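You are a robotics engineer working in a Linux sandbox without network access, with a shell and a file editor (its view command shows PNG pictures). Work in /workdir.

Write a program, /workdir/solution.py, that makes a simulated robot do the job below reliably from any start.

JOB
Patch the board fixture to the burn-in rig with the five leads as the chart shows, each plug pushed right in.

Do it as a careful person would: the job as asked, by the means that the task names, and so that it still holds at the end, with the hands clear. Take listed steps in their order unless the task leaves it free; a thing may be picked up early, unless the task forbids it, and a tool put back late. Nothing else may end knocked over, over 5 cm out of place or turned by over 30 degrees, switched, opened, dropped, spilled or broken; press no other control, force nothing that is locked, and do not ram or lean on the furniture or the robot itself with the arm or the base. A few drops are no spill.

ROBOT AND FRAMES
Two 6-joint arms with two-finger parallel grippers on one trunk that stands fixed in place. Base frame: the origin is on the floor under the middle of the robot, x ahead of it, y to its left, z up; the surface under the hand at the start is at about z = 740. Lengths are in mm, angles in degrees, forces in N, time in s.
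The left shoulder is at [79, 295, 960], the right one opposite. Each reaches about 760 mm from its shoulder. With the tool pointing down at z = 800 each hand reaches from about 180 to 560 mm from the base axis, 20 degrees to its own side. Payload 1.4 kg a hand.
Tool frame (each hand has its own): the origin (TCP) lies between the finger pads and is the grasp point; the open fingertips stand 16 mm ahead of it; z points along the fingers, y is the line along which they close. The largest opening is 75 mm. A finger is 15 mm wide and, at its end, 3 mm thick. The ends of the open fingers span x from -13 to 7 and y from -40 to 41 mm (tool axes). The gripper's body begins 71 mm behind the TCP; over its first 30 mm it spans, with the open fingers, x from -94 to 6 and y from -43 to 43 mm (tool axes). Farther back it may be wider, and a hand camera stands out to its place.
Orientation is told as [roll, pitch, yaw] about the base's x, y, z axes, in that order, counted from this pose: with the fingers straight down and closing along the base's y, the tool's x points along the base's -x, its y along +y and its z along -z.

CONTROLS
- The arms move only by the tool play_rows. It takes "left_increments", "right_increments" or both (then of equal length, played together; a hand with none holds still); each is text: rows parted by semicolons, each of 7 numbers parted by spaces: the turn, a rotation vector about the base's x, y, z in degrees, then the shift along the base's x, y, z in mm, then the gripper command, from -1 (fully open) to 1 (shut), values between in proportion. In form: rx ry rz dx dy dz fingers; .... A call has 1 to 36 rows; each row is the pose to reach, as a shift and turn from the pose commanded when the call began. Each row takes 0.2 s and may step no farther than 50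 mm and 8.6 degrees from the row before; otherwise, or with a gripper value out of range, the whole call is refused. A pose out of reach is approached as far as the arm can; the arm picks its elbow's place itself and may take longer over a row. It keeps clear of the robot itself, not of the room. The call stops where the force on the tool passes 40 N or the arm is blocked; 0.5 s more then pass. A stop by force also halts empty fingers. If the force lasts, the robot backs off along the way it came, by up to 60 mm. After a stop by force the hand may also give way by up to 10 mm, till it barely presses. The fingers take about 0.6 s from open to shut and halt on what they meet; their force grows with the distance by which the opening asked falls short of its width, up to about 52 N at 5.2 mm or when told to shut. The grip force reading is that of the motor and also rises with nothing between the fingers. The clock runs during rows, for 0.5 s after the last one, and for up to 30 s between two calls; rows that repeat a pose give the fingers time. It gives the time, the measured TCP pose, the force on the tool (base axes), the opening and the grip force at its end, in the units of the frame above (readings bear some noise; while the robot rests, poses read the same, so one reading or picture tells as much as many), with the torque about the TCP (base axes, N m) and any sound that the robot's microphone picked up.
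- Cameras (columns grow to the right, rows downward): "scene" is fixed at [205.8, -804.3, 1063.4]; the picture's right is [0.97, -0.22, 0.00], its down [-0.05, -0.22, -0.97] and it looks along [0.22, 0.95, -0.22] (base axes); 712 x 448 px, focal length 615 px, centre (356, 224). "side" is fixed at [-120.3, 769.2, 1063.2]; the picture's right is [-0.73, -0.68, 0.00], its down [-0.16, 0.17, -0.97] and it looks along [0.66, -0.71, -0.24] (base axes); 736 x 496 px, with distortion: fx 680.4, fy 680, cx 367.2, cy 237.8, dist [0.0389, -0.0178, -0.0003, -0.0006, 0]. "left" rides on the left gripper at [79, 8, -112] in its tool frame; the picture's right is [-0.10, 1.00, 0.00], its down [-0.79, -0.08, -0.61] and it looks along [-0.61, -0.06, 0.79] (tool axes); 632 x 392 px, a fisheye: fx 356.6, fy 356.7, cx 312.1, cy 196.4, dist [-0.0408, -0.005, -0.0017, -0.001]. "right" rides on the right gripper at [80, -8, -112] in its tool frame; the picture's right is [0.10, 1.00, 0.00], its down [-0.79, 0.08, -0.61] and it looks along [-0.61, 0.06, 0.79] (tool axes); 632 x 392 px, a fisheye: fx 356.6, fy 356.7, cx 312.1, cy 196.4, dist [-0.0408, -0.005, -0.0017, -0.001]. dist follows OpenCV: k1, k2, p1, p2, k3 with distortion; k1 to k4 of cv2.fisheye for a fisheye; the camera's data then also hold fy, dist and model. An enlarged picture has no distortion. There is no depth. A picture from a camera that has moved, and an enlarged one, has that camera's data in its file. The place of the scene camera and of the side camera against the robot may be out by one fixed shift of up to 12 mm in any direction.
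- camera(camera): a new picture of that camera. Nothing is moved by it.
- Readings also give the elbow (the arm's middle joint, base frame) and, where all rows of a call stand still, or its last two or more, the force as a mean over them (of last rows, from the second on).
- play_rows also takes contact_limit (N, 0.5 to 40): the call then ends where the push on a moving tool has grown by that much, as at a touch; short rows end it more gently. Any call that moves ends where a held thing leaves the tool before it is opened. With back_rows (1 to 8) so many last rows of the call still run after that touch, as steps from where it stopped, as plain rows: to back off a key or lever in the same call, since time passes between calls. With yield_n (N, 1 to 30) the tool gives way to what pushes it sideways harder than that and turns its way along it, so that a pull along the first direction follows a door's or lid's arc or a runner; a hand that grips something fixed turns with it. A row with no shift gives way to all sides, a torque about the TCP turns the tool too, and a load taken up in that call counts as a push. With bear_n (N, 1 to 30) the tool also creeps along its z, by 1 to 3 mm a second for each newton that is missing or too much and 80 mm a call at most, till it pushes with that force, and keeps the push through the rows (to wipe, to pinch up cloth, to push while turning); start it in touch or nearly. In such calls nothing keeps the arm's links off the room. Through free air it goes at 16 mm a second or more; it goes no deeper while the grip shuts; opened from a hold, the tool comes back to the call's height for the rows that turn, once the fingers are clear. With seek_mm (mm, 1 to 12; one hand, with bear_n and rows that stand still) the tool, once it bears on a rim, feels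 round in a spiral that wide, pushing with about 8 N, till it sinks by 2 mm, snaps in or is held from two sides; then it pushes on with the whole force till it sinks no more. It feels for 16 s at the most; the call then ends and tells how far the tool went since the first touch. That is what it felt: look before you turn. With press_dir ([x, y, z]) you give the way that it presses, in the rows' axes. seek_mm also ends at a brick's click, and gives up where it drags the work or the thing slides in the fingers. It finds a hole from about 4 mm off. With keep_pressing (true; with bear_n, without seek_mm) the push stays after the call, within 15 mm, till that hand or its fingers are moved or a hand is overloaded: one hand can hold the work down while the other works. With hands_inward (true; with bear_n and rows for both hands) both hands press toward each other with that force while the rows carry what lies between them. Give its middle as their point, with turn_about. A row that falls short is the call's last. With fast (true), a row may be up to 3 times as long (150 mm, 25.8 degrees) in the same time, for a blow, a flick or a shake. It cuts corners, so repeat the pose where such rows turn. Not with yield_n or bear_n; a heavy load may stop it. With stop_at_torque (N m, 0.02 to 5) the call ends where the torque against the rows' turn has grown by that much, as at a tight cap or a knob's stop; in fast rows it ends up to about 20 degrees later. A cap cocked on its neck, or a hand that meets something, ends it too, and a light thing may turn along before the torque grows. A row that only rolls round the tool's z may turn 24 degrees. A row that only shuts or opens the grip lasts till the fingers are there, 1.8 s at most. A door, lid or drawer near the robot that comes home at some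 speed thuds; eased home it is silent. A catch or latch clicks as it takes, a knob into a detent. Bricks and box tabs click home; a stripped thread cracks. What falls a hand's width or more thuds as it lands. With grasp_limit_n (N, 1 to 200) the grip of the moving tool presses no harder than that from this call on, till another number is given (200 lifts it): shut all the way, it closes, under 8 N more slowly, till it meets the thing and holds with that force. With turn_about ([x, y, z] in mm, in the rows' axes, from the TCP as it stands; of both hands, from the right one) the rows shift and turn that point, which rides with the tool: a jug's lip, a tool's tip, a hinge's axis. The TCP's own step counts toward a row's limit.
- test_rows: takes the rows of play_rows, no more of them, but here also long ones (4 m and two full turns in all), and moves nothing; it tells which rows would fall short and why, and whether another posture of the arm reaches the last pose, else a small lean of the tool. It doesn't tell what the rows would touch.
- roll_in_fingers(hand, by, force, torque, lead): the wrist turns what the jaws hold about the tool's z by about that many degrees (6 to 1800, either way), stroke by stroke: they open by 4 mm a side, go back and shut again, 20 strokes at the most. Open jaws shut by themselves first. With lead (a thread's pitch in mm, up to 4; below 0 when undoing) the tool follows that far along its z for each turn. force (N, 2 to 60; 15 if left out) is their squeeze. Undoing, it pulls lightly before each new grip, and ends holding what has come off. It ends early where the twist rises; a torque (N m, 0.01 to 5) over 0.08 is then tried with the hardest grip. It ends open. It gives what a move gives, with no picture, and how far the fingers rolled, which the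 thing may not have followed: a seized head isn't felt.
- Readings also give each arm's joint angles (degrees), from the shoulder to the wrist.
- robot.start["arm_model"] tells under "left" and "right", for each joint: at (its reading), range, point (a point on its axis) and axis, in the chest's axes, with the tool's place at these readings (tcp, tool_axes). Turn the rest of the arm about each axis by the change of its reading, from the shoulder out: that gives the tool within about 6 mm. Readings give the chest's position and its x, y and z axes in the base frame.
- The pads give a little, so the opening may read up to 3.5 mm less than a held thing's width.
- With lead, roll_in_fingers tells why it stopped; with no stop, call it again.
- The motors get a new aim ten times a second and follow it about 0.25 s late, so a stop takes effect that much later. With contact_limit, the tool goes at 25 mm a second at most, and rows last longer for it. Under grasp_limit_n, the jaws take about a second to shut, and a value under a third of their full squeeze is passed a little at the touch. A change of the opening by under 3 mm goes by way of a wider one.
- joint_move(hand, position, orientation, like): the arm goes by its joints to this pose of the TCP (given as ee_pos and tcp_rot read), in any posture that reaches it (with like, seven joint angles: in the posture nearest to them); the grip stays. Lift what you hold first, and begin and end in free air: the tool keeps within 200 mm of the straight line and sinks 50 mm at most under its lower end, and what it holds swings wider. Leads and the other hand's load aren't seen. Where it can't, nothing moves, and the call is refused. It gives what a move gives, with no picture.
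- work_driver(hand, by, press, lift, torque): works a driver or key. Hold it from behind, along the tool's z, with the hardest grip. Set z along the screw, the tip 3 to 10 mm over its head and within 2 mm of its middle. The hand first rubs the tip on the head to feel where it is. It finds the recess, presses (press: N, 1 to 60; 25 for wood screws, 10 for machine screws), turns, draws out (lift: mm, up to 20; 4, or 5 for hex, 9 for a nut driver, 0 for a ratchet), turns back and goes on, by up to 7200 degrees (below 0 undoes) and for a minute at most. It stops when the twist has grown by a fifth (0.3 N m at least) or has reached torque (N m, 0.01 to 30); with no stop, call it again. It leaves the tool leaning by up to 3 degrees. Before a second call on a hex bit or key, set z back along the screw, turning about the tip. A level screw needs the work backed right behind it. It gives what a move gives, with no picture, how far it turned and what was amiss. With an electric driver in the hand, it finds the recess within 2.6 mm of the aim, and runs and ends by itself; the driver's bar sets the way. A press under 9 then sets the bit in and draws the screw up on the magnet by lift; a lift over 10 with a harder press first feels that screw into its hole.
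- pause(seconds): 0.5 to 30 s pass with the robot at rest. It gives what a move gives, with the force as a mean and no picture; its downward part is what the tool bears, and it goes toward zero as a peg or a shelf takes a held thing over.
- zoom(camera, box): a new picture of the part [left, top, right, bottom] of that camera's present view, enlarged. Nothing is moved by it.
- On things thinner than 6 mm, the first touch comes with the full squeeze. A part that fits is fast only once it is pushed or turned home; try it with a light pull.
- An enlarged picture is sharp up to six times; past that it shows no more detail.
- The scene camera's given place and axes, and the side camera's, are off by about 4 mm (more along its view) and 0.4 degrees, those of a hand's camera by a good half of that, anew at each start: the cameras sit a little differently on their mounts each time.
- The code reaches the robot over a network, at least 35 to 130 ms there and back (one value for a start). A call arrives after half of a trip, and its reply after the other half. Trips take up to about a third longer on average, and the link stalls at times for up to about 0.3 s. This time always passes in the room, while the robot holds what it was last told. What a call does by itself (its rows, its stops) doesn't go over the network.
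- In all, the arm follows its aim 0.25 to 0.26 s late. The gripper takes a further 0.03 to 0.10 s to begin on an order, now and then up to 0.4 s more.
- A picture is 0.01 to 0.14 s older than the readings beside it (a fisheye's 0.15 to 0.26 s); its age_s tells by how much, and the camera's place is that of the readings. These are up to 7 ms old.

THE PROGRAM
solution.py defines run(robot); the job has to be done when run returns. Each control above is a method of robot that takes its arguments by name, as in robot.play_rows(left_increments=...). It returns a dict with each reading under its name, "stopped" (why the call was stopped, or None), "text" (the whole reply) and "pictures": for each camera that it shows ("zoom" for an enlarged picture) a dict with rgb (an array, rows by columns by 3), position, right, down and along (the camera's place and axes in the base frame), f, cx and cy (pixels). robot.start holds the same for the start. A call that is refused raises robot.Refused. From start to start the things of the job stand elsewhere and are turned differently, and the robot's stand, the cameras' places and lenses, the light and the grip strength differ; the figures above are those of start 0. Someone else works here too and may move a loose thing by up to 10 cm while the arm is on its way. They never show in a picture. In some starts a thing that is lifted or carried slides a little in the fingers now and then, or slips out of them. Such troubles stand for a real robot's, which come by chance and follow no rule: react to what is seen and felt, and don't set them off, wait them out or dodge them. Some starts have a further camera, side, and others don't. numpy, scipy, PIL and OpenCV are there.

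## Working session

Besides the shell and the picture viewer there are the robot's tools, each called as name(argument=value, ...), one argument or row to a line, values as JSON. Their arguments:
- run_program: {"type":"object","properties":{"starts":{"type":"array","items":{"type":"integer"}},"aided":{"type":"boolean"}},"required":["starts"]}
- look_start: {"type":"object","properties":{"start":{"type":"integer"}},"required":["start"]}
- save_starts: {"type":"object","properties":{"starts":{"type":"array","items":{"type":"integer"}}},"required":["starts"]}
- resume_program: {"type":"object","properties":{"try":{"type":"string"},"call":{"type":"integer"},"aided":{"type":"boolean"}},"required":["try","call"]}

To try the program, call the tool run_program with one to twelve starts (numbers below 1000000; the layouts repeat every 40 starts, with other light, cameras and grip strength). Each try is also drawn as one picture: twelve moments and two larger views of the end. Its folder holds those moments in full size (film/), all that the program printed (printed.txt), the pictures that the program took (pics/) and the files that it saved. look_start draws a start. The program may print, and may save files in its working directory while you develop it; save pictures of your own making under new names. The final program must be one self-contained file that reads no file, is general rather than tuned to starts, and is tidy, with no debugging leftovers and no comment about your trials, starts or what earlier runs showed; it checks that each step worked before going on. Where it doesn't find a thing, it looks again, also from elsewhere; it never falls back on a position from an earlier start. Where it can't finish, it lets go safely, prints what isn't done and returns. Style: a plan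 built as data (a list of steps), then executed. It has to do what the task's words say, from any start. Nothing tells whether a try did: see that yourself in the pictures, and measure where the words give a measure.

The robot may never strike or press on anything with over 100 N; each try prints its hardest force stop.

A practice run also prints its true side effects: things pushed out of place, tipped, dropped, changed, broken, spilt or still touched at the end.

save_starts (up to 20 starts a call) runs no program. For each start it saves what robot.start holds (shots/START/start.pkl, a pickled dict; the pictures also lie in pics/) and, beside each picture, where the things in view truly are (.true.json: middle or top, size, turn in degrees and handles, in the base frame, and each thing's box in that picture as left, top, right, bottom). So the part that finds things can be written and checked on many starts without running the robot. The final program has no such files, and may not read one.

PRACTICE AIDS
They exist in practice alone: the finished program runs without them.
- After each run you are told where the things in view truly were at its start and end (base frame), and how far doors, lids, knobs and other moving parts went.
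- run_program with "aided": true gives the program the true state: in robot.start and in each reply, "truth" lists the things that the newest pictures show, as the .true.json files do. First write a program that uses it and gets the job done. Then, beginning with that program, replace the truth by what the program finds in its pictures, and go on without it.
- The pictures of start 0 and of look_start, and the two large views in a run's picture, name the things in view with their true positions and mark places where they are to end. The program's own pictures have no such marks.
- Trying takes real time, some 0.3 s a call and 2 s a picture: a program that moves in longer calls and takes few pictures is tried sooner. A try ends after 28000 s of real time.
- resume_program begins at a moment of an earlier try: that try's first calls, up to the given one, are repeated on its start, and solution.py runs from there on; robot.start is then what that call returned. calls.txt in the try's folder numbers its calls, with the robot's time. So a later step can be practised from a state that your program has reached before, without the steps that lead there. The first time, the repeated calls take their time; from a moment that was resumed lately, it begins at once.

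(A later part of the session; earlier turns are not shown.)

```bash
cd /workdir; cat src/c_board.py src/d_site.py
```

```text
# ---------------------------------------------------------------- fitting outlines

def jacobian(function, x, step=0.02):
    base = function(x)
    return base, np.stack([(function(x + step * e) - base) / step for e in np.eye(len(x))], -1)


def edge_strength(image, pixels, normals, signs, offsets):
    """How much of an edge lies at each offset along the normals.

    Sign 1: brighter outward, -1: darker outward, 0: any change of colour, 2: a bright line.
    """
    spots = pixels[:, None] + normals[:, None] * offsets[None, :, None]
    outer, inner = sample(image, spots + normals[:, None]), sample(image, spots - normals[:, None])
    change, signs = outer - inner, signs[:, None]
    strength = np.where(signs == 0, np.sqrt((change ** 2).mean(-1)), change.mean(-1) * signs)
    if (signs == 2).any():
        line = (2 * sample(image, spots) - outer - inner).mean(-1)
        strength = np.where(signs == 2, line, strength)
    return strength


def fit_outline(view, outline, signs, x, spread, reaches, faint=3.0, usable=True):
    """Draws the parameters of outline(x) -> (pixels, normals) onto the picture's edges.

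    Gives the parameters, their covariance and which points found their edge.
    """
    x, first, image = np.array(x, float), np.array(x, float), view.smooth(0.8)
    prior = np.diag(np.asarray(spread, float) ** -2.0)
    for reach in reaches:
        pixels, normals = outline(x)
        offsets = np.arange(-reach - 0.5, reach + 0.6, 0.25)
        strength = edge_strength(image, pixels, normals, signs, offsets)
        rows, inner = np.arange(len(pixels)), strength[:, 1:-1]
        peaks = (inner >= strength[:, :-2]) & (inner > strength[:, 2:])
        worth = np.sqrt(np.maximum(inner, 0)) * peaks * np.exp(-(offsets[1:-1] / reach) ** 2 / 2)
        best = worth.argmax(1) + 1
        before, top, after = (strength[rows, best + k] for k in (-1, 0, 1))
        found = offsets[best] + 0.125 * (after - before) / np.maximum(2 * top - before - after, 1e-3)
        seen = (worth.max(1) > faint ** 0.5) & view.inside(pixels, reach + 2) & usable
        miss, jac = jacobian(lambda y: ((outline(y)[0] - pixels) * normals).sum(1) - found, x)
        step = np.zeros(len(x))
        for scale in np.geomspace(reach, max(0.35, reach / 8), 8):
            weight = seen / (1 + ((miss + jac @ step) / scale) ** 2) ** 2 / 0.8 ** 2
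            information = jac.T @ (jac * weight[:, None]) + prior
            step = -np.linalg.solve(information, jac.T @ (weight * miss) + prior @ (x - first))
        x += step
    return x, np.linalg.inv(information), seen & (np.abs(miss + jac @ step) < 1.0)


def best_shift(view, pixels, normals, signs, reach, stride):
    """The shift in the picture that lays an outline best on edges, and its score."""
    image = np.log(view.smooth(0.7 * stride + 0.3) + 20)
    steps = np.arange(-(reach // stride), reach // stride + 1) * stride
    shifts = np.stack(np.meshgrid(steps, steps), -1).reshape(-1, 2)
    spots, across = pixels[None] + shifts[:, None], normals[None] * stride
    change = sample(image, spots + across) - sample(image, spots - across)
    strength = np.where(signs == 0, np.abs(change).mean(-1), change.mean(-1) * np.sign(signs))
    score = (np.tanh(strength / 0.12) * view.inside(spots)).mean(1)
    return shifts[score.argmax()], score.max()


def circle(count):
    angles = np.arange(count) * 2 * np.pi / count
    return np.c_[np.cos(angles), np.sin(angles), np.zeros(count)]


# ---------------------------------------------------------------- the two socket panels

PANEL_STEP = 25.0   # the rig's face above the fixture's


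class Panel:
    """A row of labelled sockets; origin in the middle one, x away from the labels, z up."""

    DISC, RING, LABEL_AT, LABEL_SIZE = 7.4, 2.6, -18.0, np.array([10.15, 33.1, 0.0])

    def __init__(self, count, pitch, inward):
        self.count, self.pose, self.inward = count, None, inward    # the sign of x toward the other panel
        self.sockets = np.outer(np.arange(count) - count // 2, [0.0, pitch, 0.0])
        points, normals, signs = [circle(20) * self.DISC], [circle(20)], [1] * 20
        for normal, many in zip(circle(4), (8, 4, 8, 4)):
            along = np.outer(np.linspace(-0.4, 0.4, many), np.cross(UP, normal))
            points.append((normal / 2 + along) * self.LABEL_SIZE + [self.LABEL_AT, 0, 0])
            normals.append(np.tile(normal, (many, 1)))
            signs += [-1] * many
        self.points = (self.sockets[:, None] + np.vstack(points)).reshape(-1, 3)
        self.normals = np.tile(np.vstack(normals), (count, 1))
        self.signs = np.tile(signs, count)
        self.words, self.legibility = [None] * count, np.zeros(count)

    def socket(self, index):
        return self.pose.out(self.sockets[index])

    def note_labels(self, view):
        """Keeps the sharpest picture so far of the word on each label."""
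        for k, socket in enumerate(self.sockets):
            label = self.pose @ Pose(socket + [self.LABEL_AT, 0, 0], rot([0, 0, 180]))
            image, visible, points = view.flattened(label, np.arange(-4.2, 4.3, 0.2), np.arange(-15.8, 15.9, 0.2))
            corners = view.project(points[[0, 0, -1], [0, -1, 0]])
            legibility = norm(corners[1] - corners[0]) * norm(corners[2] - corners[0]) * visible.all()
            if legibility > self.legibility[k]:
                grey = image.mean(-1)
                rows, columns = np.nonzero(grey < np.percentile(grey, [3, 90]).mean())
                self.words[k] = grey[max(rows.min() - 3, 0):rows.max() + 4, max(columns.min() - 2, 0):columns.max() + 3]
                self.legibility[k] = legibility

    def outline(self, view, pose):
        """Pixels and outward normals of discs and labels, with the panel at pose in the camera."""
        pixels = view.pixels(pose.out(self.points))
        along = view.pixels(pose.out(self.points + 0.1 * np.cross(UP, self.normals))) - pixels
        return pixels, unit(along[:, ::-1] * [-1, 1])


def outlines(view, panels, poses):
    return [np.vstack(part) for part in zip(*(p.outline(view, pose) for p, pose in zip(panels, poses)))]


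def find_rows(view, z):
    """Rows of evenly spaced dark discs, as lists of pixels from right to left."""
    image, visible, points = view.flattened(Pose(z * UP), np.arange(200, 800), np.arange(-420, 420))
    grey = cv2.GaussianBlur(np.log(image.mean(-1) + 20), (0, 0), 0.8)
    steps = [ndimage.shift(grey, -10.5 * d[:2], order=1) - ndimage.shift(grey, -4.8 * d[:2], order=1)
             for d in circle(12)]
    response = np.sort(steps, 0)[:4].mean(0) * ndimage.minimum_filter(visible, 21)
    response = cv2.GaussianBlur(response, (0, 0), 1.5)
    peaks = (response == ndimage.maximum_filter(response, 15)) & (response > 0.04)
    spots, rows = points[peaks], {}
    for i, j in itertools.permutations(range(len(spots)), 2):
        step = spots[j] - spots[i]
        if not (27 < norm(step) < 52 and step[1] > abs(step[0])):
            continue
        chain = [i, j]
        for _ in range(2):
            while True:
                gaps = np.linalg.norm(spots - 2 * spots[chain[-1]] + spots[chain[-2]], axis=1)
                if gaps.min() > 4.5:
                    break
                chain.append(gaps.argmin())
            chain.reverse()
        rows[tuple(chain)] = response[peaks][chain].sum()
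    return [view.project(spots[list(c)]) for c in sorted(rows, key=rows.get, reverse=True)]


def swung(pose, x, about):
    """A pose shifted by x[:3] and turned by x[3:6] about a point."""
    turn = rot(x[3:6])
    return Pose(turn @ (pose.p - about) + about + x[:3], turn @ pose.R)


def track(view, panels, reach, spread=(8, 8, 8, 2, 2, 2), first=2.0):
    """Corrects the view's pose on the panels; gives the share of their outline that was found."""
    seen_from = [view.pose.inverse() @ panel.pose for panel in panels]
    signs = np.concatenate([panel.signs for panel in panels])
    sockets = np.vstack([p.out(panel.sockets) for p, panel in zip(seen_from, panels)])
    middle = sockets[np.argsort(np.abs(view.pixels(sockets) - view.size / 2).sum(1))[:3]].mean(0)
    per_mm = view.focal[0] / middle[2]

    def outline(x):
        return outlines(view, panels, [swung(p, x, middle) for p in seen_from])

    pixels, normals = outline(np.zeros(6))
    near = view.shows(pixels, 0)
    if near.sum() < 30:
        return 0.0, None
    stride = max(1.5, 0.5 * per_mm)
    shift = best_shift(view, pixels[near], normals[near], signs[near], reach * per_mm, stride)[0]
    start = np.r_[shift / per_mm, 0, 0, 0, 0]
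    reaches = np.maximum(np.geomspace(first, 0.3, 6) * per_mm, 1.5)
    x, cov, found = fit_outline(view, outline, signs, start, spread, reaches,
                                usable=view.shows(outline(start)[0]))
    view.pose = panels[0].pose @ swung(seen_from[0], x, middle).inverse()
    return found.sum() / max(view.shows(outline(x)[0], 4).sum(), 30), (middle + x[:3], cov)


def place_panels(view, panels, poses, rows=()):
    """Fits both panels' poses to a view, first to these rows of discs if any are given.

    Gives the fixture's pose, the rig's place and turn against it, their weights and the share found.
    """
    gap = poses[0].inverse() @ poses[1]
    start = np.r_[np.zeros(6), gap.p[:2], PANEL_STEP, heading(gap.R[:, 0])]
    spread = np.array([30, 30, 30, 6, 6, 6, 30, 30, 0.3, 5])

    def placed(x):
        fixture = swung(poses[0], x, poses[0].p)
        return fixture, fixture @ Pose(x[6:9], rot([0, 0, x[9]]))

    def misses(x):
        pixels = [view.project(p.out(panel.sockets)) - row for p, panel, row in zip(placed(x), panels, rows)]
        return np.r_[np.vstack(pixels).ravel(), (x - start) / spread]

    def outline(x):
        return outlines(view, panels, [view.pose.inverse() @ p for p in placed(x)])

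    x, cov, found = fit_outline(view, outline, np.concatenate([p.signs for p in panels]),
                                least_squares(misses, start).x if rows else start, spread, (3, 2, 1.5, 1.5))
    return placed(x)[0], x[6:], 1 / np.diag(cov)[6:], found.mean()


# ---------------------------------------------------------------- the bench

TABLE, FIXTURE_TOP = 740.0, 771.0
CHART_FOOT, CHART_LEAN, CHART_WIDTH = 208.0, 36.0, 420.0     # the foot is counted from the fixture's sockets


class Bench:
    """Where the panels stand and how the arms err, fitted to views of the panels."""

    def __init__(self, body):
        self.body, self.sightings, self.gaps = body, [], []
        self.fixture, self.rig = self.panels = Panel(5, 40.0, 1), Panel(7, 36.0, -1)
        self.chart = None   # the middle of its foot, x away from the robot

    def count(self, arm):
        return sum(sighting[0] is arm for sighting in self.sightings)

    def height(self, points, margin=0.0):
        """The height of the mat, or of the box that stands within a margin of these points."""
        u, v, _ = np.moveaxis(self.fixture.pose.into(points), -1, 0)
        tops = np.full(np.shape(u), TABLE)
        for near, far, half, top in ((-130, 20, 110, FIXTURE_TOP), (55, 145, 133, FIXTURE_TOP + PANEL_STEP)):
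            tops[(u > near - margin) & (u < far + margin) & (np.abs(v) < half + margin)] = top
        return tops

    def in_chart(self, points, margin=0.0):
        """Whether points lie behind the chart's face or within a margin of it."""
        u, v, z = np.moveaxis(self.chart.into(points), -1, 0)
        return (np.abs(v) < CHART_WIDTH / 2 + margin) & (u + margin > z * np.tan(np.radians(CHART_LEAN)))

    def note(self, arm, view, middle, cov):
        """Takes up a view whose pose has been tracked on the panels."""
        cov = cov + np.diag([1.0, 1.0, 1.0, 0.2, 0.2, 0.2]) ** 2
        self.sightings.append((arm, arm.joints, arm.weight_torques(arm.joints),
                               self.fixture.pose.inverse() @ view.pose, middle,
                               np.linalg.cholesky(np.linalg.inv(cov)).T))

    def place(self, origin, yaw):
        weights = np.array([weight for _, weight in self.gaps])
        gap = np.average([gap for gap, _ in self.gaps], axis=0, weights=weights)
        self.fixture.pose = Pose(origin, rot([0, 0, yaw]))
        self.rig.pose = self.fixture.pose @ Pose(gap[:3], rot([0, 0, gap[3]]))

    def refit(self):
        arms, rad = self.body.arms, np.pi / 180
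        x = np.r_[self.fixture.pose.p, heading(self.fixture.pose.R[:, 0]), arms[0].errors, arms[1].errors]
        prior = np.r_[x[:2], FIXTURE_TOP, x[3], Arm.ERROR_PRIOR, Arm.ERROR_PRIOR]
        spread = np.r_[100, 100, 1.0, 30, Arm.ERROR_SPREAD, Arm.ERROR_SPREAD]
        for turn in range(4):
            rows, misses = [np.diag(1 / spread)], [(x - prior) / spread]
            for arm, joints, torques, seen, middle, whiten in self.sightings:
                tool, points, axes = arm.chain(joints + arm.errors[:6] + torques @ arm.errors[6:])
                camera, truly = tool @ arm.mount, self.fixture.pose @ seen
                spot, first = camera.out(middle), 4 + 8 * arms.index(arm)
                by_joint = np.c_[rad * np.cross(axes, spot - points), axes].T
                to_camera, jac = np.kron(np.eye(2), camera.R.T), np.zeros((6, len(x)))
                jac[:3, :3], jac[:, 3] = -np.eye(3), -np.r_[rad * np.cross(UP, spot - x[:3]), UP]
                jac[:, first:first + 8] = np.c_[by_joint, by_joint @ torques]
                miss = whiten @ to_camera @ np.r_[spot - truly.out(middle), unrot(camera.R @ truly.R.T)]
                trust = (1 + (miss @ miss / 16 if turn else 0)) ** -0.5
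                rows.append(trust * whiten @ to_camera @ jac)
                misses.append(trust * miss)
            x -= np.linalg.lstsq(np.vstack(rows), np.concatenate(misses), rcond=None)[0]
            arms[0].errors, arms[1].errors = x[4:12].copy(), x[12:].copy()
            self.place(x[:3], x[3])

    def corners(self, margin):
        """Points round both socket rows."""
        return np.vstack([panel.pose.out(panel.sockets[[0, -1]] + [u, v, 0]) for panel in self.panels
                          for u in (-25 - margin, 10 + margin) for v in (-18 - margin, 18 + margin)])

    def discover(self, view):
        """Finds the panels in a view that shows all their sockets."""
        rows = find_rows(view, FIXTURE_TOP + PANEL_STEP / 2)
        for pair in itertools.product(*([r for r in rows if len(r) == p.count] for p in self.panels)):
            ends = [view.on_height(row, FIXTURE_TOP + PANEL_STEP / 2) for row in pair]
            poses = [Pose(e.mean(0), rot([0, 0, heading(e[-1] - e[0]) - 90])) for e in ends]
            fixture, gap, weight, share = place_panels(view, self.panels, poses, pair)
            if share > 0.7 and 50 < gap[0] < 250:
                self.gaps.append((gap, weight))
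                self.place(fixture.p, heading(fixture.R[:, 0]))
                return

    def sight(self, arm, view):
        """Learns from a view of the panels; true if they were found in it."""
        if self.fixture.pose is None:
            self.discover(view)
        if self.fixture.pose is None:
            return False
        expected, sockets = view.pose, self.fixture.pose.out(self.fixture.sockets)
        starts = [expected]
        for row in find_rows(view, FIXTURE_TOP):
            if len(row) == self.fixture.count:
                def misses(x):
                    pixels = view.pixels(swung(expected, x, sockets[2]).into(sockets))
                    return np.r_[(pixels - row).ravel(), x / [15, 15, 15, 2, 2, 2]]
                starts.insert(-1, swung(expected, least_squares(misses, np.zeros(6)).x, sockets[2]))
        for view.pose, reach in itertools.product(starts, (2, 14)):
            track(view, self.panels, reach, first=5.0)
            share, fit = track(view, self.panels, 2)
            if share > 0.78:
                self.gaps.append(place_panels(view, self.panels, [p.pose for p in self.panels])[1:3])
                for panel in self.panels:
                    panel.note_labels(view)
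                self.note(arm, view, *fit)
                self.refit()
                return True
        return False


def set_mount(arm, view):
    """Corrects the camera's place on the hand by the outline of the open fingers."""
    half, lines = arm.width / 2 + 0.2, []
    for s in (1, -1):
        lines += [([-14.7, s * half, 6], [-36.2, s * half, -24], [-1, 0, 0], 10),
                  ([6, s * (half + 3.4), 12], [6, s * (half + 7), -8], [0, s, 0], 10),
                  ([6, s * (half + 9.7), -16], [6, s * (half + 18.3), -36], [0, s, 0], 6),
                  ([5, s * (half + 1), 16], [5, s * (half + 2), 16], [0, 0, 1], 3)]
    points = np.vstack([np.linspace(a, b, n) for a, b, _, n in lines])
    along = np.vstack([[unit(np.subtract(b, a))] * n for a, b, _, n in lines])
    outward = np.vstack([[out] * n for _, _, out, n in lines])

    def outline(x):
        pixels, ahead, outside = (view.pixels(arm.told_mount.into(points + d) - x)
                                  for d in (0, along, outward))
        normals = unit((ahead - pixels)[:, ::-1] * [1, -1])
        return pixels, normals * np.sign(((outside - pixels) * normals).sum(1))[:, None]

    signs, per_mm = np.ones(len(points)), view.focal[0] / 150
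    shift = best_shift(view, *outline(np.zeros(3)), signs, 6 * per_mm, 0.4 * per_mm)[0]
    x, _, found = fit_outline(view, outline, signs, np.r_[-shift / per_mm, 0], [2, 2, 4],
                              np.array([1.6, 1.2, 0.8, 0.6]) * per_mm)
    if found.mean() > 0.5:
        arm.mount = arm.told_mount @ Pose(x, np.eye(3))
    return found.mean() > 0.5


def viewpoint(arm, target, yaw, dip, distance, aside, above, roll):
    """The tool's pose at which its camera, looking along yaw and dip, has the target so many
    pixels off the middle; aside and roll are mirrored for the right hand."""
    along = rot([0, 0, yaw]) @ rot([0, dip, 0])[:, 0]
    ray = arm.mount.R @ arm.fisheye.rays(arm.fisheye.centre + [arm.side * aside, -above])
    turn = Rotation.align_vectors([along, -UP], [ray, [1, 0, 0.3]], weights=[1e4, 1])[0].as_matrix()
    turn = rot(along * roll * arm.side) @ turn
    return Pose(target - along * distance - turn @ arm.mount.p, turn)
```

```bash
cd /workdir; cat src/e_plug.py src/f_chart.py src/g_search.py; cat dev/dbg.py; cat dev/res.sh
```

```text
# ---------------------------------------------------------------- plugs

class Plug:
    """The outline of a plug; origin in its middle, z toward the tip, x and y across its flats."""

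    TIP, FRONT, REAR, END = 26.0, 12.0, -16.0, -26.0
    HALF, ROUND, PIN, POINT, COLLAR, TAIL = 6.0, 2.0, 1.72, 1.05, 4.22, 2.76
    # The part that each point of the outline belongs to.
    PARTS = np.array(["pin"] * 20 + ["relief"] * 16 + (["fore"] * 4 + ["aft"] * 8) * 2 + ["front"] * 8
                     + ["rear"] * 4 + ["tip"] * 5 + ["end"] * 2)
    # What the fingers leave in sight of their own camera and of the other hand's, and what a socket does.
    ENDS, FORE = ["pin", "relief", "front", "rear", "tip", "end"], ["pin", "tip", "front", "fore"]
    IN_SOCKET = ["relief", "front", "rear", "end"]
    ABOVE_PANEL = IN_SOCKET + ["fore", "aft"]

    @classmethod
    def outline(cls, view, pose):
        """Pixels and outward normals of the silhouette, with the plug at pose in the camera."""
        eye, inner = pose.into(np.zeros(3)), cls.HALF - cls.ROUND
        toward = unit(eye * [1, 1, 0])
        aside = np.cross(UP, toward)
        points, normals = [], []
        for heights, radii in ((np.linspace(cls.FRONT + 2, cls.TIP - 2.5, 10), np.full(10, cls.PIN)),
                               (np.linspace(cls.REAR - 1, cls.END + 1, 8),
                                np.linspace(cls.COLLAR, cls.TAIL, 10)[1:-1])):
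            for side in (aside, -aside):
                points.append(np.outer(heights, UP) + np.outer(radii, side))
                normals.append(np.tile(side, (len(heights), 1)))
        for side in (aside, -aside):
            corner = inner * np.tanh(40 * side) + cls.ROUND * side
            points.append(np.outer(np.linspace(cls.FRONT - 2.2, cls.REAR + 2.2, 12), UP) + corner)
            normals.append(np.tile(side, (12, 1)))
        rims = ((cls.FRONT, 1, [-4, -3.4, -2.8, -2.2, 2.2, 2.8, 3.4, 4], inner, cls.ROUND),
                (cls.REAR, -1, [-4.2, -3.8, 3.8, 4.2], inner, cls.ROUND),
                (cls.TIP, 1, [-0.6, -0.3, 0, 0.3, 0.6], cls.POINT, 0), (cls.END, -1, [-2.2, 2.2], 1.5, 0))
        for height, sign, across, half, radius in rims:
            normal = sign * unit(np.cross(eye - height * UP, aside))
            way, offsets = np.sign(normal @ toward) * toward, np.outer(across, aside)
            depth = np.full(len(across), half)
            if radius:
                depth = np.clip(((half + 0.3 - offsets * np.sign(way)) / (np.abs(way) + 1e-6)).min(1), 0, 9) - 0.3
            points.append((height - sign * radius) * UP + radius * normal + offsets + np.outer(depth, way))
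            normals.append(np.tile(normal, (len(across), 1)))
        points, normals = np.vstack(points), np.vstack(normals)
        pixels = view.pixels(pose.out(points))
        return pixels, unit(view.pixels(pose.out(points + 0.1 * normals)) - pixels)


def plug_axes(pin, across):
    """Axes of a plug with this direction of its pin and a flat facing about across."""
    pin = unit(pin)
    across = unit(across - (across @ pin) * pin)
    return np.c_[np.cross(across, pin), across, pin]


def seen_axis(rough, sights):
    """A plug's rough direction, corrected by sights (its pose, the camera's place), which tell it across the view."""
    normals = unit([np.cross(pose.p - eye, pose.R[:, 2]) for pose, eye in sights])
    return unit(np.linalg.solve(np.eye(3) + 100 * normals.T @ normals, rough))


def seen_middle(sights):
    """The point where the lines of sight to a plug meet."""
    weights = [np.eye(3) - 0.97 * np.outer(*[unit(pose.p - eye)] * 2) for pose, eye in sights]
    return np.linalg.solve(sum(weights), sum(weight @ pose.p for weight, (pose, _) in zip(weights, sights)))


def agree(*sights):
    """Whether two sights of a plug show the same thing."""
    middle = seen_middle(sights)
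    return all(norm(np.cross(middle - eye, unit(pose.p - eye))) < 6 and norm(middle - pose.p) < 35
               for pose, eye in sights)


def fit_plug(view, pose, spread, parts=None):
    """Fits a plug's pose in the camera to the picture; spread is in mm and degrees in its own axes.

    Gives the pose and the share of the outline that was found.
    """
    usable = np.isin(Plug.PARTS, parts) if parts else np.ones(len(Plug.PARTS), bool)
    per_mm = view.focal[0] / pose.p[2]

    def outline(x):
        return Plug.outline(view, pose @ Pose(x[:3], rot(x[3:])))

    x, _, found = fit_outline(view, outline, np.zeros(len(usable)), np.zeros(6), spread,
                              np.maximum(np.array([1.5, 1.0, 0.7, 0.5, 0.3]) * per_mm, 1.5), usable=usable)
    return pose @ Pose(x[:3], rot(x[3:])), found[usable].mean()


def match_plug(view, poses, reach, parts=None, keep=3):
    """Slides plugs at these poses in the camera over the picture, by up to reach mm.

    Gives the best matches as (score, pose); the score tells how well the edges' directions agree.
    """
    usable = np.isin(Plug.PARTS, parts) if parts else np.ones(len(Plug.PARTS), bool)
    scale = min(1.0, 2.5 * np.mean([pose.p[2] for pose in poses]) / view.focal[0])
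    small = cv2.resize(view.smooth(0.6 / scale), None, fx=scale, fy=scale, interpolation=cv2.INTER_AREA)
    down, right = np.gradient(np.log(small + 20), axis=(0, 1))
    field = ((right + 1j * down) ** 2).mean(-1)
    span = int(reach * scale * view.focal[0] / poses[0].p[2]) + 1
    field, matches = np.pad(field / (np.abs(field) + 0.008 ** 2), 2 * span), []
    agreement = [np.float32((field * np.exp(-2j * np.pi * k / 24)).real) for k in range(24)]
    for pose in poses:
        pixels, normals = (part[usable] for part in Plug.outline(view, pose))
        corners = np.floor(pixels * scale).astype(int) + span
        score = np.zeros((2 * span + 1, 2 * span + 1), np.float32)
        for (column, row), k in zip(corners, np.round(np.angle(normals @ [1, 1j]) * 24 / np.pi).astype(int) % 24):
            patch = agreement[k][max(row, 0):, max(column, 0):][:len(score), :len(score)]
            if min(row, column) >= 0 and patch.shape == score.shape:
                score += patch
        score = cv2.GaussianBlur(score, (0, 0), 0.8) / usable.sum()
        shift = (np.array(np.unravel_index(score.argmax(), score.shape))[::-1] - span) / scale
        ray, before = view.rays(view.pixels(pose.p) + shift), unit(pose.p)
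        matches.append((score.max(), Pose(ray * norm(pose.p), rot(np.degrees(np.cross(before, ray))) @ pose.R)))
    return sorted(matches, key=lambda match: -match[0])[:keep]


def best_fit(view, poses, reach, spread, parts=None):
    """The best of the matches after fitting: its pose in the camera, the share found and its score."""
    return max(((*fit_plug(view, pose, spread, parts), score) for score, pose in match_plug(view, poses, reach, parts)),
               key=lambda fit: fit[1] + fit[2])


# ---------------------------------------------------------------- the chart

HUES = {"red": 0.0, "yellow": 50.0, "blue": 218.0}


def colour_name(rgb, ground):
    """The colour of a lead or of its picture, beside a ground of this brightness."""
    hue, saturation, value = cv2.cvtColor(np.float32([[rgb]]), cv2.COLOR_RGB2HSV)[0, 0]
    if saturation > 0.4 and value > 0.45 * ground:
        return min(HUES, key=lambda name: abs(wrap(hue - HUES[name])))
    return "white" if value > 0.8 * ground else "black"


def chart_map(view, fixture):
    """The leaning chart seen from in front, a pixel to a millimetre; the map's points and the chart's axes."""
    maps = []
    for yaw in range(-21, 22, 3):
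        foot = fixture @ Pose([CHART_FOOT, 0, TABLE - FIXTURE_TOP], rot([0, 0, yaw]))
        board = foot @ Pose(R=rot([0, CHART_LEAN - 90, 0]) @ rot([0, 0, 180]))
        image, visible, points = view.flattened(board, np.arange(-300, 40), np.arange(-380, 380))
        image[~visible] = np.median(image[visible], axis=0) if visible.any() else 0
        grey = cv2.GaussianBlur(np.log(image.mean(-1) + 20), (0, 0), 1.5)
        edges = np.diff(grey, axis=0) * ndimage.minimum_filter(visible, 9)[1:]
        maps.append(((ndimage.uniform_filter1d(edges, 200, axis=1) ** 4).sum(), image, points, foot))
    return max(maps, key=lambda entry: entry[0])[1:]


def word_scores(grey, word):
    """How well a word matches with its middle at each pixel, and its width there."""
    best, widths = np.zeros(grey.shape, np.float32), np.zeros(grey.shape)
    for width, stretch in itertools.product(np.geomspace(60, 120, 18), (0.88, 1.0, 1.14)):
        size = int(width), int(width * stretch * word.shape[0] / word.shape[1])
        score = cv2.matchTemplate(grey, cv2.resize(word, size, interpolation=cv2.INTER_AREA), cv2.TM_CCOEFF_NORMED)
        place = np.s_[size[1] // 2:size[1] // 2 + score.shape[0], size[0] // 2:size[0] // 2 + score.shape[1]]
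        widths[place] = np.where(score > best[place], width, widths[place])
        best[place] = np.maximum(score, best[place])
    return best, widths


def read_chart(view, fixture, rig):
    """The chart's lines as (colour, rig socket, fixture socket), and the middle of its foot.

    The words are found by the pictures of the sockets' labels. Gives None if the reading is unsure.
    """
    image, points, foot = chart_map(view, fixture.pose)
    grey = cv2.GaussianBlur(image.mean(-1), (0, 0), 0.8)
    rig_scores, rig_widths = (np.array(part) for part in zip(*(word_scores(grey, word) for word in rig.words)))
    lines, middles, sureness = [], [], []
    for socket, word in enumerate(fixture.words):
        scores, widths = word_scores(grey, word)
        row, column = np.unravel_index(scores.argmax(), scores.shape)
        top, left = max(row - 16, 0), max(column - 380, 0)
        band = rig_scores[:, top:row + 17, left:max(column - 200, left + 1)]
        partner, there, start = np.unravel_index(band.argmax(), band.shape) + np.array([0, top, left])
        ends = np.array([[start + rig_widths[partner, there, start] / 2, there], [column - widths[row, column] / 2, row]])
        between = ends[0] + np.linspace(0.2, 0.8, 30)[:, None] * (ends[1] - ends[0])
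        strip = np.median(sample(image, between + np.arange(-4, 16)[:, None, None] * [0, 1]), axis=1)
        ground = np.median(strip.max(1)[[0, 1, -2, -1]])
        lines.append((colour_name(strip[strip.min(1).argmin()], ground), int(partner), socket))
        middles.append(points[row, int(ends[:, 0].mean())])
        sureness += [scores.max(), band.max()]
    apart = np.diff(np.sort(np.array(middles)[:, 2])).min() > 20
    if apart and min(sureness) > 0.72 and all(len(set(part)) == len(lines) for part in zip(*lines)):
        return lines, foot @ Pose([0, foot.into(middles)[:, 1].mean(), 0])
    return None


# ---------------------------------------------------------------- finding plugs that lie about

# How each colour stands out, as weights of the logarithms of red, green and blue.
TINTS = {"red": (1, -1, 0), "yellow": (0.5, 0.3, -0.8), "blue": (-0.3, -0.9, 1.2),
         "white": (0.5, 0.2, 0.3), "black": (-0.2, -0.5, -0.3)}


def lying(point, yaw):
    return Pose(point, plug_axes(level(yaw), UP))


def plug_colour(view, pose):
    """The colour of a lying plug at this pose in the camera."""
    image, ring = view.smooth(0.6), circle(24)[:, [0, 2, 1]] * [22, 0, 36]
    body, ground = (sample(image, view.pixels(pose.out(p))) for p in (np.outer(np.linspace(-12, 8, 9), UP), ring))
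    return colour_name(np.median(body, axis=0), np.median(ground.max(1)))


def plug_blobs(view, colour, bench, near, count=12):
    """Spots of a plug's size and colour as (pixel, yaw)."""
    step = 2.0
    image, visible, points = view.flattened(Pose((TABLE + 10) * UP), np.arange(150, 820, step),
                                            np.arange(-540, 540, step))
    centre, radius = (view.pose.p, 620) if near is None else (near, 150)
    visible &= np.linalg.norm(points - centre, axis=-1) < radius
    for share in (0, 0.15, 0.3):
        visible &= ~bench.in_chart(points + share * (view.pose.p - points))
    tint, scores = np.log(image + 15) @ np.float32(TINTS[colour]), []
    grid = np.stack(np.mgrid[-14:15, -14:15], -1) * step
    for yaw in range(0, 180, 15):
        along, across = grid @ level(yaw)[:2], grid @ level(yaw + 90)[:2]

        def mean(u, v, length, width):
            patch = np.float32((np.abs(along - u) < length / 2) & (np.abs(across - v) < width / 2))
            return cv2.filter2D(tint, -1, patch / patch.sum())

        body = np.min([mean(u, v, 12, 5) for u in (-6, 6) for v in (-2.5, 2.5)], axis=0)
        flanks = [mean(0, v, 26, 4) for v in (-11, 11)] + [mean(u, 0, 6, 16) for u in (-22, 22)]
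        scores.append(body - np.sort(flanks, axis=0)[2:].mean(0))
    score = np.max(scores, axis=0) * ndimage.minimum_filter(visible, 7)
    peaks = np.argwhere((score == ndimage.maximum_filter(score, 11)) & (score > 0.05))
    peaks = sorted(map(tuple, peaks), key=lambda peak: -score[peak])[:count]
    return [(view.project(points[peak]), 15 * np.argmax([s[peak] for s in scores])) for peak in peaks]


def clutter(views, points):
    """The share of the mat round each point that the views don't show to be bare."""
    spots = points[:, None] * [1, 1, 0] + TABLE * UP + np.vstack([r * circle(r) for r in range(8, 44, 4)])
    shares = np.full(spots.shape[:2], 0.2)
    for view in views:
        edges = np.hypot(*np.gradient(np.log(view.smooth(1.2) + 20), axis=(0, 1))).max(-1)
        pixels = view.project(spots)
        shares = np.where(view.shows(pixels), sample(edges, pixels) > 0.03, shares)
    return shares.mean(1)


def plug_guesses(view, colour, bench, near=None):
    """Likely poses of lying plugs of a colour, the likeliest first."""
    guesses = []
    for pixel, yaw in plug_blobs(view, colour, bench, near):
        point = view.on_height(pixel, bench.height(view.on_height(pixel, FIXTURE_TOP + Plug.HALF)) + Plug.HALF)
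        poses = [view.pose.inverse() @ lying(point, yaw + end + turn) for end in (0, 180) for turn in (-10, -5, 0, 5, 10)]
        score, pose = match_plug(view, poses, 6)[0]
        if score > 0.36 and plug_colour(view, pose) == colour:
            guesses.append((score, view.pose @ pose))
    return [pose for _, pose in sorted(guesses, key=lambda guess: -guess[0])]


import pickle,functools,traceback
np.set_printoptions(precision=1,suppress=True,linewidth=200)
LOG=[]; DBG={'tag':None,'truth':None,'n':0}; TXT=[]
def note(*a): TXT.append('%4d '%DBG['n']+' '.join(str(x) for x in a))
_call,_pic=Body.call,Body.picture
def call(s,control,**kw):
    r=_call(s,control,**kw); DBG['n']+=1
    LOG.append(('move',{a.name:a.aim.copy() for a in s.arms},{k:v for k,v in r.items() if k not in('pictures','text')}))
    odd=[(k,r[k]) for k in r if 'reach' in k or 'short' in k or 'heard' in k]
    if r['stopped'] or odd: note('  STOP',r['stopped'],odd)
    return r
def picture(s,name,box=None):
    r=s.robot.camera(camera=name) if box is None else s.robot.zoom(camera=name,box=box)
    DBG['truth']=r.get('truth'); DBG['n']+=1
    LOG.append(('pic',DBG['n'],name,DBG['tag'],{a.name:dict(q=a.joints.copy(),tool=(a.pose.p,a.pose.R),cam=((a.pose@a.mount).p,(a.pose@a.mount).R),mount=(a.mount.p,a.mount.R),width=a.width,aim=a.aim.copy(),errors=a.errors.copy(),plug=a.plug and (a.plug.p,a.plug.R)) for a in s.arms},r.get('truth')))
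    return r['pictures'][name if box is None else 'zoom']
Body.call,Body.picture=call,picture
def desc(H): return H and '%s a%.0f s%.0f r%.0f'%(H.p,np.degrees(np.arctan2(H.R[0,2],H.R[2,2])),np.degrees(H.R[1,2]),(np.degrees(np.arctan2(H.R[1,0],H.R[1,1]))+45)%90-45)
def tnear(p):
    L=[t for t in DBG['truth'] or [] if 'plug' in t['name']]
    if not L: return ''
    t=min(L,key=lambda t:norm(t['centre']-p)); return 'T:%s %s t%s'%(t['name'][:3],np.array(t['centre'])-p,t['tilt'])
def hook(owner,name,after=None,before=None,tag=None):
    f=getattr(owner,name) if owner else globals()[name]
    @functools.wraps(f)
    def g(*a,**k):
        old=DBG['tag']
        if tag: DBG['tag']=tag
        if before: before(*a,**k)
        try: r=f(*a,**k)
        finally: DBG['tag']=old
        if after: after(r,*a,**k)
        return r
    setattr(owner,name,g) if owner else globals().update({name:g})
hook(None,'best_fit',lambda r,*a,**k:DBG.update(fit='sh%.2f sc%.2f'%r[1:]))
hook(None,'fit_plug',lambda r,*a,**k:DBG.update(ps=r[1]))
hook(None,'track',lambda r,*a,**k:DBG.update(tr=r[0],trm=max(r[0],DBG.get('trm',0))))
hook(Job,'survey',lambda r,j:note('fix',j.bench.fixture.pose.p,'%.1f'%heading(j.bench.fixture.pose.R[:,0]),[j.bench.count(a) for a in j.arms]),tag='survey')
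hook(Job,'read',lambda r,j:note('chart',[(l.colour,*l.sockets.values()) for l in j.leads],j.bench.chart.p,'%.0f'%heading(j.bench.chart.R[:,0])),tag='chart')
hook(Job,'plugs_in_sight',tag='search')
hook(Job,'sight_lying',lambda r,j,a,p,c,reach,*x:note(' lying',reach,r and r[0].p,r and '%.0f dip%.0f q%.2f'%(heading(r[0].R[:,2]),np.degrees(r[0].R[2,2]),r[1]),DBG['fit'],tnear((r[0] if r else p).p)),tag='lying')
hook(Job,'choose_grasp',lambda r,*a:r and note(' grasp',r[0].name,r[1].p,r[2]))
hook(Job,'sight_standing',lambda r,j,a,p,reach,*x:note(' standing',reach,r[0].p,r[0].p-p.p,'tilt',np.degrees(np.arcsin(r[0].R[:2,2])),DBG['fit'],tnear(r[0].p)),tag='standing')
hook(Job,'take_standing',before=lambda j,a,p,*l:note(' take yaw %.0f'%heading(-p.R[:,0]),'tilt %.0f az %.0f'%(np.degrees(np.arccos(-p.R[2,2])),heading(p.R[:,2]))))
hook(Job,'handier_place',lambda r,j,a,p,g:note(' tow',p.p,'%.0f'%heading(p.R[:,2]),'->',r and r.p,r and '%.0f'%heading(r.R[:,2])))
hook(Job,'close_on',lambda r,j,a,p:note(' held',a.name,a.width,desc(a.plug),'from',desc(p),DBG['fit']),tag='held')
hook(Insertion,'measure',lambda r,s,*a,**k:note('  tip',r,'tr%.2f ps%.2f'%(DBG.pop('trm',0),DBG['ps']),desc(s.arm.plug),'F',s.arm.force@s.axes,tnear(s.socket+12*UP)),before=lambda *a,**k:DBG.pop('trm',0),tag='insert')
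hook(Insertion,'rake',before=lambda s,side:note(' RAKE',side))
def ckpt(name):
    def before(j,*a):
        if a and len(getattr(a[0],'seated',()))==2: return
        vs,j.views=j.views,[]
        note(name.upper(),*[l.colour for l in a if hasattr(l,'colour')])
        rb,j.body.robot=j.body.robot,None; CK[DBG['n']]=pickle.dumps(j); j.body.robot=rb; DBG['job']=j; j.views=vs
    return before
CK={}
import sys,types
_m=sys.modules['ckmod']=types.ModuleType('ckmod')
for _c in (Job,Lead,Body,Arm,Bench,Panel,Pose,View): _c.__module__='ckmod'; setattr(_m,_c.__name__,_c)
for n in ('survey','fetch','share','connect_rig','connect_fixture','recover','unplug','hang'): hook(Job,n,before=ckpt(n))
_print=print
def print(*a): note('##',*a); _print('[%d]'%DBG['n'],' '.join(map(str,a))[:130])
_run=run
RESUME=None
class Halt(BaseException): pass
def verdict(robot,j):
    T={}
    for c in ('scene','left','right'):
        for t in robot.camera(camera=c).get('truth') or []:
            if 'plug' in t['name']: T[t['name'],tuple(t['centre'])]=t
    if not T: return
    S=[(e,i,p.socket(i)) for e,p in j.panels.items() for i in range(p.count)]
    C=np.array([k[1] for k in T]); near=lambda c:min(S,key=lambda s:norm((s[2]-c)[:2]))
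    off=np.median([near(c)[2]-c for c in C],axis=0); out=[]
    want={'red':(6,4),'black':(4,2),'yellow':(2,3),'blue':(3,0),'white':(0,1)}
    for (n,c),t in sorted(T.items()):
        e,i,p=near(c+off); ok=want[n[:-5]][e=='fixture']==i and norm((p-c-off)[:2])<8 and c[2]<(809.5 if e=='rig' else 784.5) and c[2]>780 and t['tilt']<6
        if not ok: out.append('%s %s%d %s t%d'%(n[:3],e[0],i,np.array(c),t['tilt']))
    print('VERDICT',len(T),'seen;',out or 'OK')
def run(robot):
    global Job
    if RESUME:
        j=pickle.loads(RESUME[1]); j.body.robot=robot; DBG['n']=RESUME[0]; DBG['job']=j; J=Job; Job=lambda r:j
        for a in j.arms: a.read(robot.start)
        j.leads=[l for l in j.leads if l.open_ends()]; j.views=getattr(j,'views',[]); j.bench.fixture.inward,j.bench.rig.inward=1,-1
        if not hasattr(j,'missed'): j.missed=[]; j.places={arm: (lying([400, arm.side * 320, 746], -90 * arm.side), (SLANT, 0)) for arm in j.arms}
    try: _run(robot); verdict(robot,DBG['job'])
    except Halt: pass
    except Exception: note(traceback.format_exc()); _print(traceback.format_exc()[-600:])
    finally:
        j=DBG['job']; open('notes.txt','w').write('\n'.join(TXT)+'\n'); pickle.dump(CK,open('ck.pkl','wb'))
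        pickle.dump(({**robot.start,'extra':[p.pose and (p.pose.p,p.pose.R) for p in j.bench.panels]},LOG),open('log.pkl','wb'))
_cg=Job.check_grip
def _cg2(j,a):
    old=DBG['tag']; DBG['tag']='side'; before=desc(a.plug); _sa=seen_axis; got=[]
    def sa(*x): r=_sa(*x); got.append(heading((a.pose.R.T@r)[::-2])); return r
    globals()['seen_axis']=sa
    try: _cg(j,a)
    finally: globals()['seen_axis']=_sa; DBG['tag']=old; note(' side',a.name,before,'seen',np.array(got),DBG['fit'],'pin',np.degrees((a.pose@a.plug).R[:2,2]),tnear((a.pose@a.plug).p))
Job.check_grip=_cg2
#!/bin/bash
# res.sh RUN CALL [extra files]
cd /workdir; r=$1; n=$2; shift 2
python -c "
import pickle;ck=pickle.load(open('runs/$r/ck.pkl','rb'));assert $n in ck,sorted(ck);print('RESUME=',($n,ck[$n]))" > dev/_res.py && dev/mk.sh dev/_res.py "$@"
```

```bash
cd /workdir; grep -n "CONNECT_FIXTURE white" -A12 runs/039_start15/notes.txt | cut -c1-170 | tail -14; echo; cut -c1-170 runs/042_start15/notes.txt | tail -30; cat dev/v2.py; cat dev/t_twist.py
```

```text
--
304: 636 CONNECT_FIXTURE white
305- 639   tip [ 2.2 -0.8 15.1] tr0.69 ps0.76 [ 1.   0.1 15.5] a55 s0 r-0 F [0.6 0.4 0.7] T:whi [-6.4  5.9 30. ] t1
306- 641   tip [-4.3  2.1 -0.6] tr0.68 ps0.67 [ 2.2  0.3 14.3] a55 s0 r-0 F [-0.9  1.   1.8] T:whi [-9.4  9.9 15. ] t1
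307- 643   tip [-1.2 -0.  -4. ] tr0.68 ps0.60 [ 2.2  0.2 14.2] a55 s0 r-0 F [-3.5  2.1  2.5] T:whi [-7.4  5.9 11. ] t2
308- 645   tip [-1.3  0.3 -9.5] tr0.76 ps0.87 [ 2.2  0.3 14.2] a55 s0 r-0 F [-2.6  0.3  7.7] T:whi [-8.4  6.9  6. ] t1
309- 647   tip [ -1.5   0.4 -11.6] tr0.76 ps0.70 [ 2.5  0.3 13.9] a55 s0 r0 F [-3.4  1.  11.9] T:whi [-7.4  6.9  4. ] t1
310- 649   tip [ -1.4   0.4 -12.1] tr0.76 ps0.90 [ 2.3  0.4 14. ] a55 s0 r-0 F [-2.6  0.2 13.7] T:whi [-8.4  6.9  3. ] t1
311- 650   STOP stopped in row 22 (left hand): the arm was blocked; the commanded pose is now the measured one []
312- 651   tip [ -1.6   0.3 -12.4] tr0.64 ps0.70 [ 2.6  0.3 13.7] a55 s0 r-0 F [-3.9  1.2  4.3] T:whi [-8.4  6.9  3. ] t1
313- 652   STOP stopped in row 25 (left hand): the arm was blocked; the commanded pose is now the measured one []
314- 653   tip [ -1.5   0.3 -12.5] tr0.71 ps0.73 [ 2.5  0.3 13.9] a55 s0 r0 F [-2.1  0.8  4.4] T:whi [-7.4  6.9  3. ] t2
315- 654   STOP stopped in row 29 (left hand): the arm was blocked; the commanded pose is now the measured one [('heard', 'snap')]
316- 655   STOP stopped in row 10 (left hand): the arm was blocked; the commanded pose is now the measured one []

 503 SURVEY
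 503 fix [462.3 -86.9 771. ] -1.2 [9, 7]
 503 chart [('white', 0, 1)] [670.8 -95.3 740. ] 8
 503 FETCH white
 503 SHARE white
 503 CONNECT_RIG white
 503 CONNECT_FIXTURE white
 506   tip [ 0.5 -1.9  9.7] tr0.70 ps0.87 [ 3.   0.1 14.8] a55 s0 r-2 F [-1.2  1.1 -0.3] T:whi [-8.4  4.9 25. ] t2
 508   tip [-3.3  1.3 -0.2] tr0.68 ps0.80 [ 3.2  0.1 14.5] a55 s0 r-2 F [-1.2  1.8  0.3] T:whi [-10.4   8.9  15. ] t2
 510   tip [ 0.8 -0.1 -3.2] tr0.70 ps0.84 [ 3.2  0.2 14.6] a55 s0 r-2 F [-3.4  0.7  1.9] T:whi [-7.4  5.9 12. ] t3
 512   tip [ 0.3  0.3 -9.3] tr0.69 ps0.87 [ 3.3  0.3 14.4] a55 s0 r-3 F [-1.6  1.2  8.8] T:whi [-7.4  6.9  6. ] t2
 514   tip [  0.5   0.1 -10. ] tr0.69 ps0.93 [ 3.1  0.2 14.6] a55 s0 r-2 F [-2.6  0.8 11.2] T:whi [-7.4  6.9  5. ] t2
 515   STOP None [('heard', 'snap')]
 516   STOP stopped in row 10 (left hand): the arm was blocked; the commanded pose is now the measured one []
 518   tip [ -0.8   0.3 -14.3] tr0.73 ps0.80 [ 4.5  0.3 13.3] a55 s0 r-1 F [-3.3  1.3  3.2] T:whi [-8.4  6.9  1. ] t1
 524 ## T:whi [-8.4  6.9  1. ] t1
from ld import *
run=sys.argv[1]; ns=[int(x) for x in sys.argv[2].split(',')] if ',' in sys.argv[2] else range(*[int(x) for x in sys.argv[2].split(':')]); cols=int(sys.argv[3]) if len(sys.argv)>3 else 4; h=int(sys.argv[4]) if len(sys.argv)>4 else 300
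st,log,pics=loadrun(run); N=[e[1] for e in log if e[0]=='pic']
S=[(n,p) for n,p in zip(N,pics) if n in ns]; ims=[cv2.imread(p['file']) for n,p in S]
ims=[cv2.resize(i,None,fx=h/i.shape[0],fy=h/i.shape[0],interpolation=cv2.INTER_AREA) for i in ims]
rows=[]; row=[]
for (n,p),i in zip(S,ims):
    cv2.putText(i,'%d %s'%(n,p['tag']),(4,15),0,.5,(0,255,255),2)
    if sum(j.shape[1] for j in row)+i.shape[1]>cols*h: rows.append(np.hstack(row)); row=[]
    row.append(i)
rows.append(np.hstack(row)); w=max(r.shape[1] for r in rows)
cv2.imwrite('../pics/m.png',np.vstack([np.pad(r,((0,0),(0,w-r.shape[1]),(0,0))) for r in rows]))
from ld import *
import re
G={}; exec(src(*'abcdefgh'),G); globals().update({k:v for k,v in G.items() if k[0]!='_'})
def carry(a,b):
    c=np.cross(a,b); return rot(unit(c)*np.degrees(np.arctan2(norm(c),a@b)))
def ang(u,v,ax): return np.degrees(np.arctan2(np.cross(u,v)@ax,u@v))
rows=[]
for run in sorted(sum((glob.glob('../runs/%s*'%a) for a in sys.argv[1:]),[])):
    run=run.split('/')[-1]; st,log,pics=loadrun(run); N=[e[1] for e in log if e[0]=='pic']; P=panels_of(st,G)
    L=open('../runs/%s/notes.txt'%run).read().split('\n'); S={}; col=None
    for l in L:
        m=re.match(r' *(\d+) (CONNECT_\w+|SHARE|FETCH) (\w+)',l)
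        if m: col=m[3]; stage=m[2]; S.setdefault(col,{})
        m=re.match(r' *(\d+)  held (\w+)',l)
        if m and stage=='SHARE': S[col]['held']=int(m[1]),m[2]
        m=re.match(r' *(\d+)   tip',l)
        if m: S[col][stage]=int(m[1])
    for col,s in S.items():
        if len(s)<3: continue
        n,low=s['held']; top='left' if low=='right' else 'right'; A=pics[N.index(n)]['arms']; nxt=pics[N.index(n)+1]['arms']
        T=Pose(*A[top]['tool'])@Pose(*A[top]['plug']); B=Pose(*A[low]['tool'])@Pose(*nxt[low]['plug'])
        ty=Pose(*A[top]['tool']).R[:,1]; by=Pose(*A[low]['tool']).R[:,1]
        y=carry(-UP,B.R[:,2])@carry(-T.R[:,2],-UP)@ty; c0=ang(y,by,B.R[:,2])   # low hand against top hand, about the way down the cable
        E={}
        for k in ('CONNECT_RIG','CONNECT_FIXTURE'):
            p=pics[N.index(s[k])]; a=p['arms'][p['cam']]; E[p['cam']]=(Pose(*a['tool']),(Pose(*a['tool'])@Pose(*a['plug'])).p,k[8])
        d=unit((E[low][1]-E[top][1])*[1,1,0]); y=carry(d,-UP)@carry(UP,d)@E[top][0].R[:,1]; c1=ang(y,E[low][0].R[:,1],-UP)
        tw=wrap(c1-c0)
        # lean at the first sight after release and at the last
        sight=[t['centre'] for k,p in zip(N,pics) if k>s['CONNECT_FIXTURE']+5 and p['tag'] in('search','lying') for t in p['truth'] or [] if t['name']==col+' lead']
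        pl=[t['centre'] for k,p in zip(N,pics) if k>s['CONNECT_FIXTURE']+1 for t in p['truth'] or [] if t['name']==col+' plug']
        pl=[c for c in pl if c[2]<811]
        if not sight or not pl: continue
        r=[c for c in pl if c[2]>800]; f=[c for c in pl if c[2]<800]
        if not r or not f: continue
        r,f=np.array(r[-1]),np.array(f[-1]); nrm=np.cross(UP,unit((r-f)*[1,1,0])); lean=[((np.array(c)-(r+f)/2)@nrm,c[2]) for c in (sight[0],sight[-1])]
        rows.append((tw,*lean[0],*lean[1],c0,c1,run,col,'top '+top,E[top][2]))
rows.sort()
for r in rows: print('tw %4.0f lean %4.0f z%.0f  later %4.0f z%.0f  c0 %4.0f c1 %4.0f'%r[:7],*r[7:])
```

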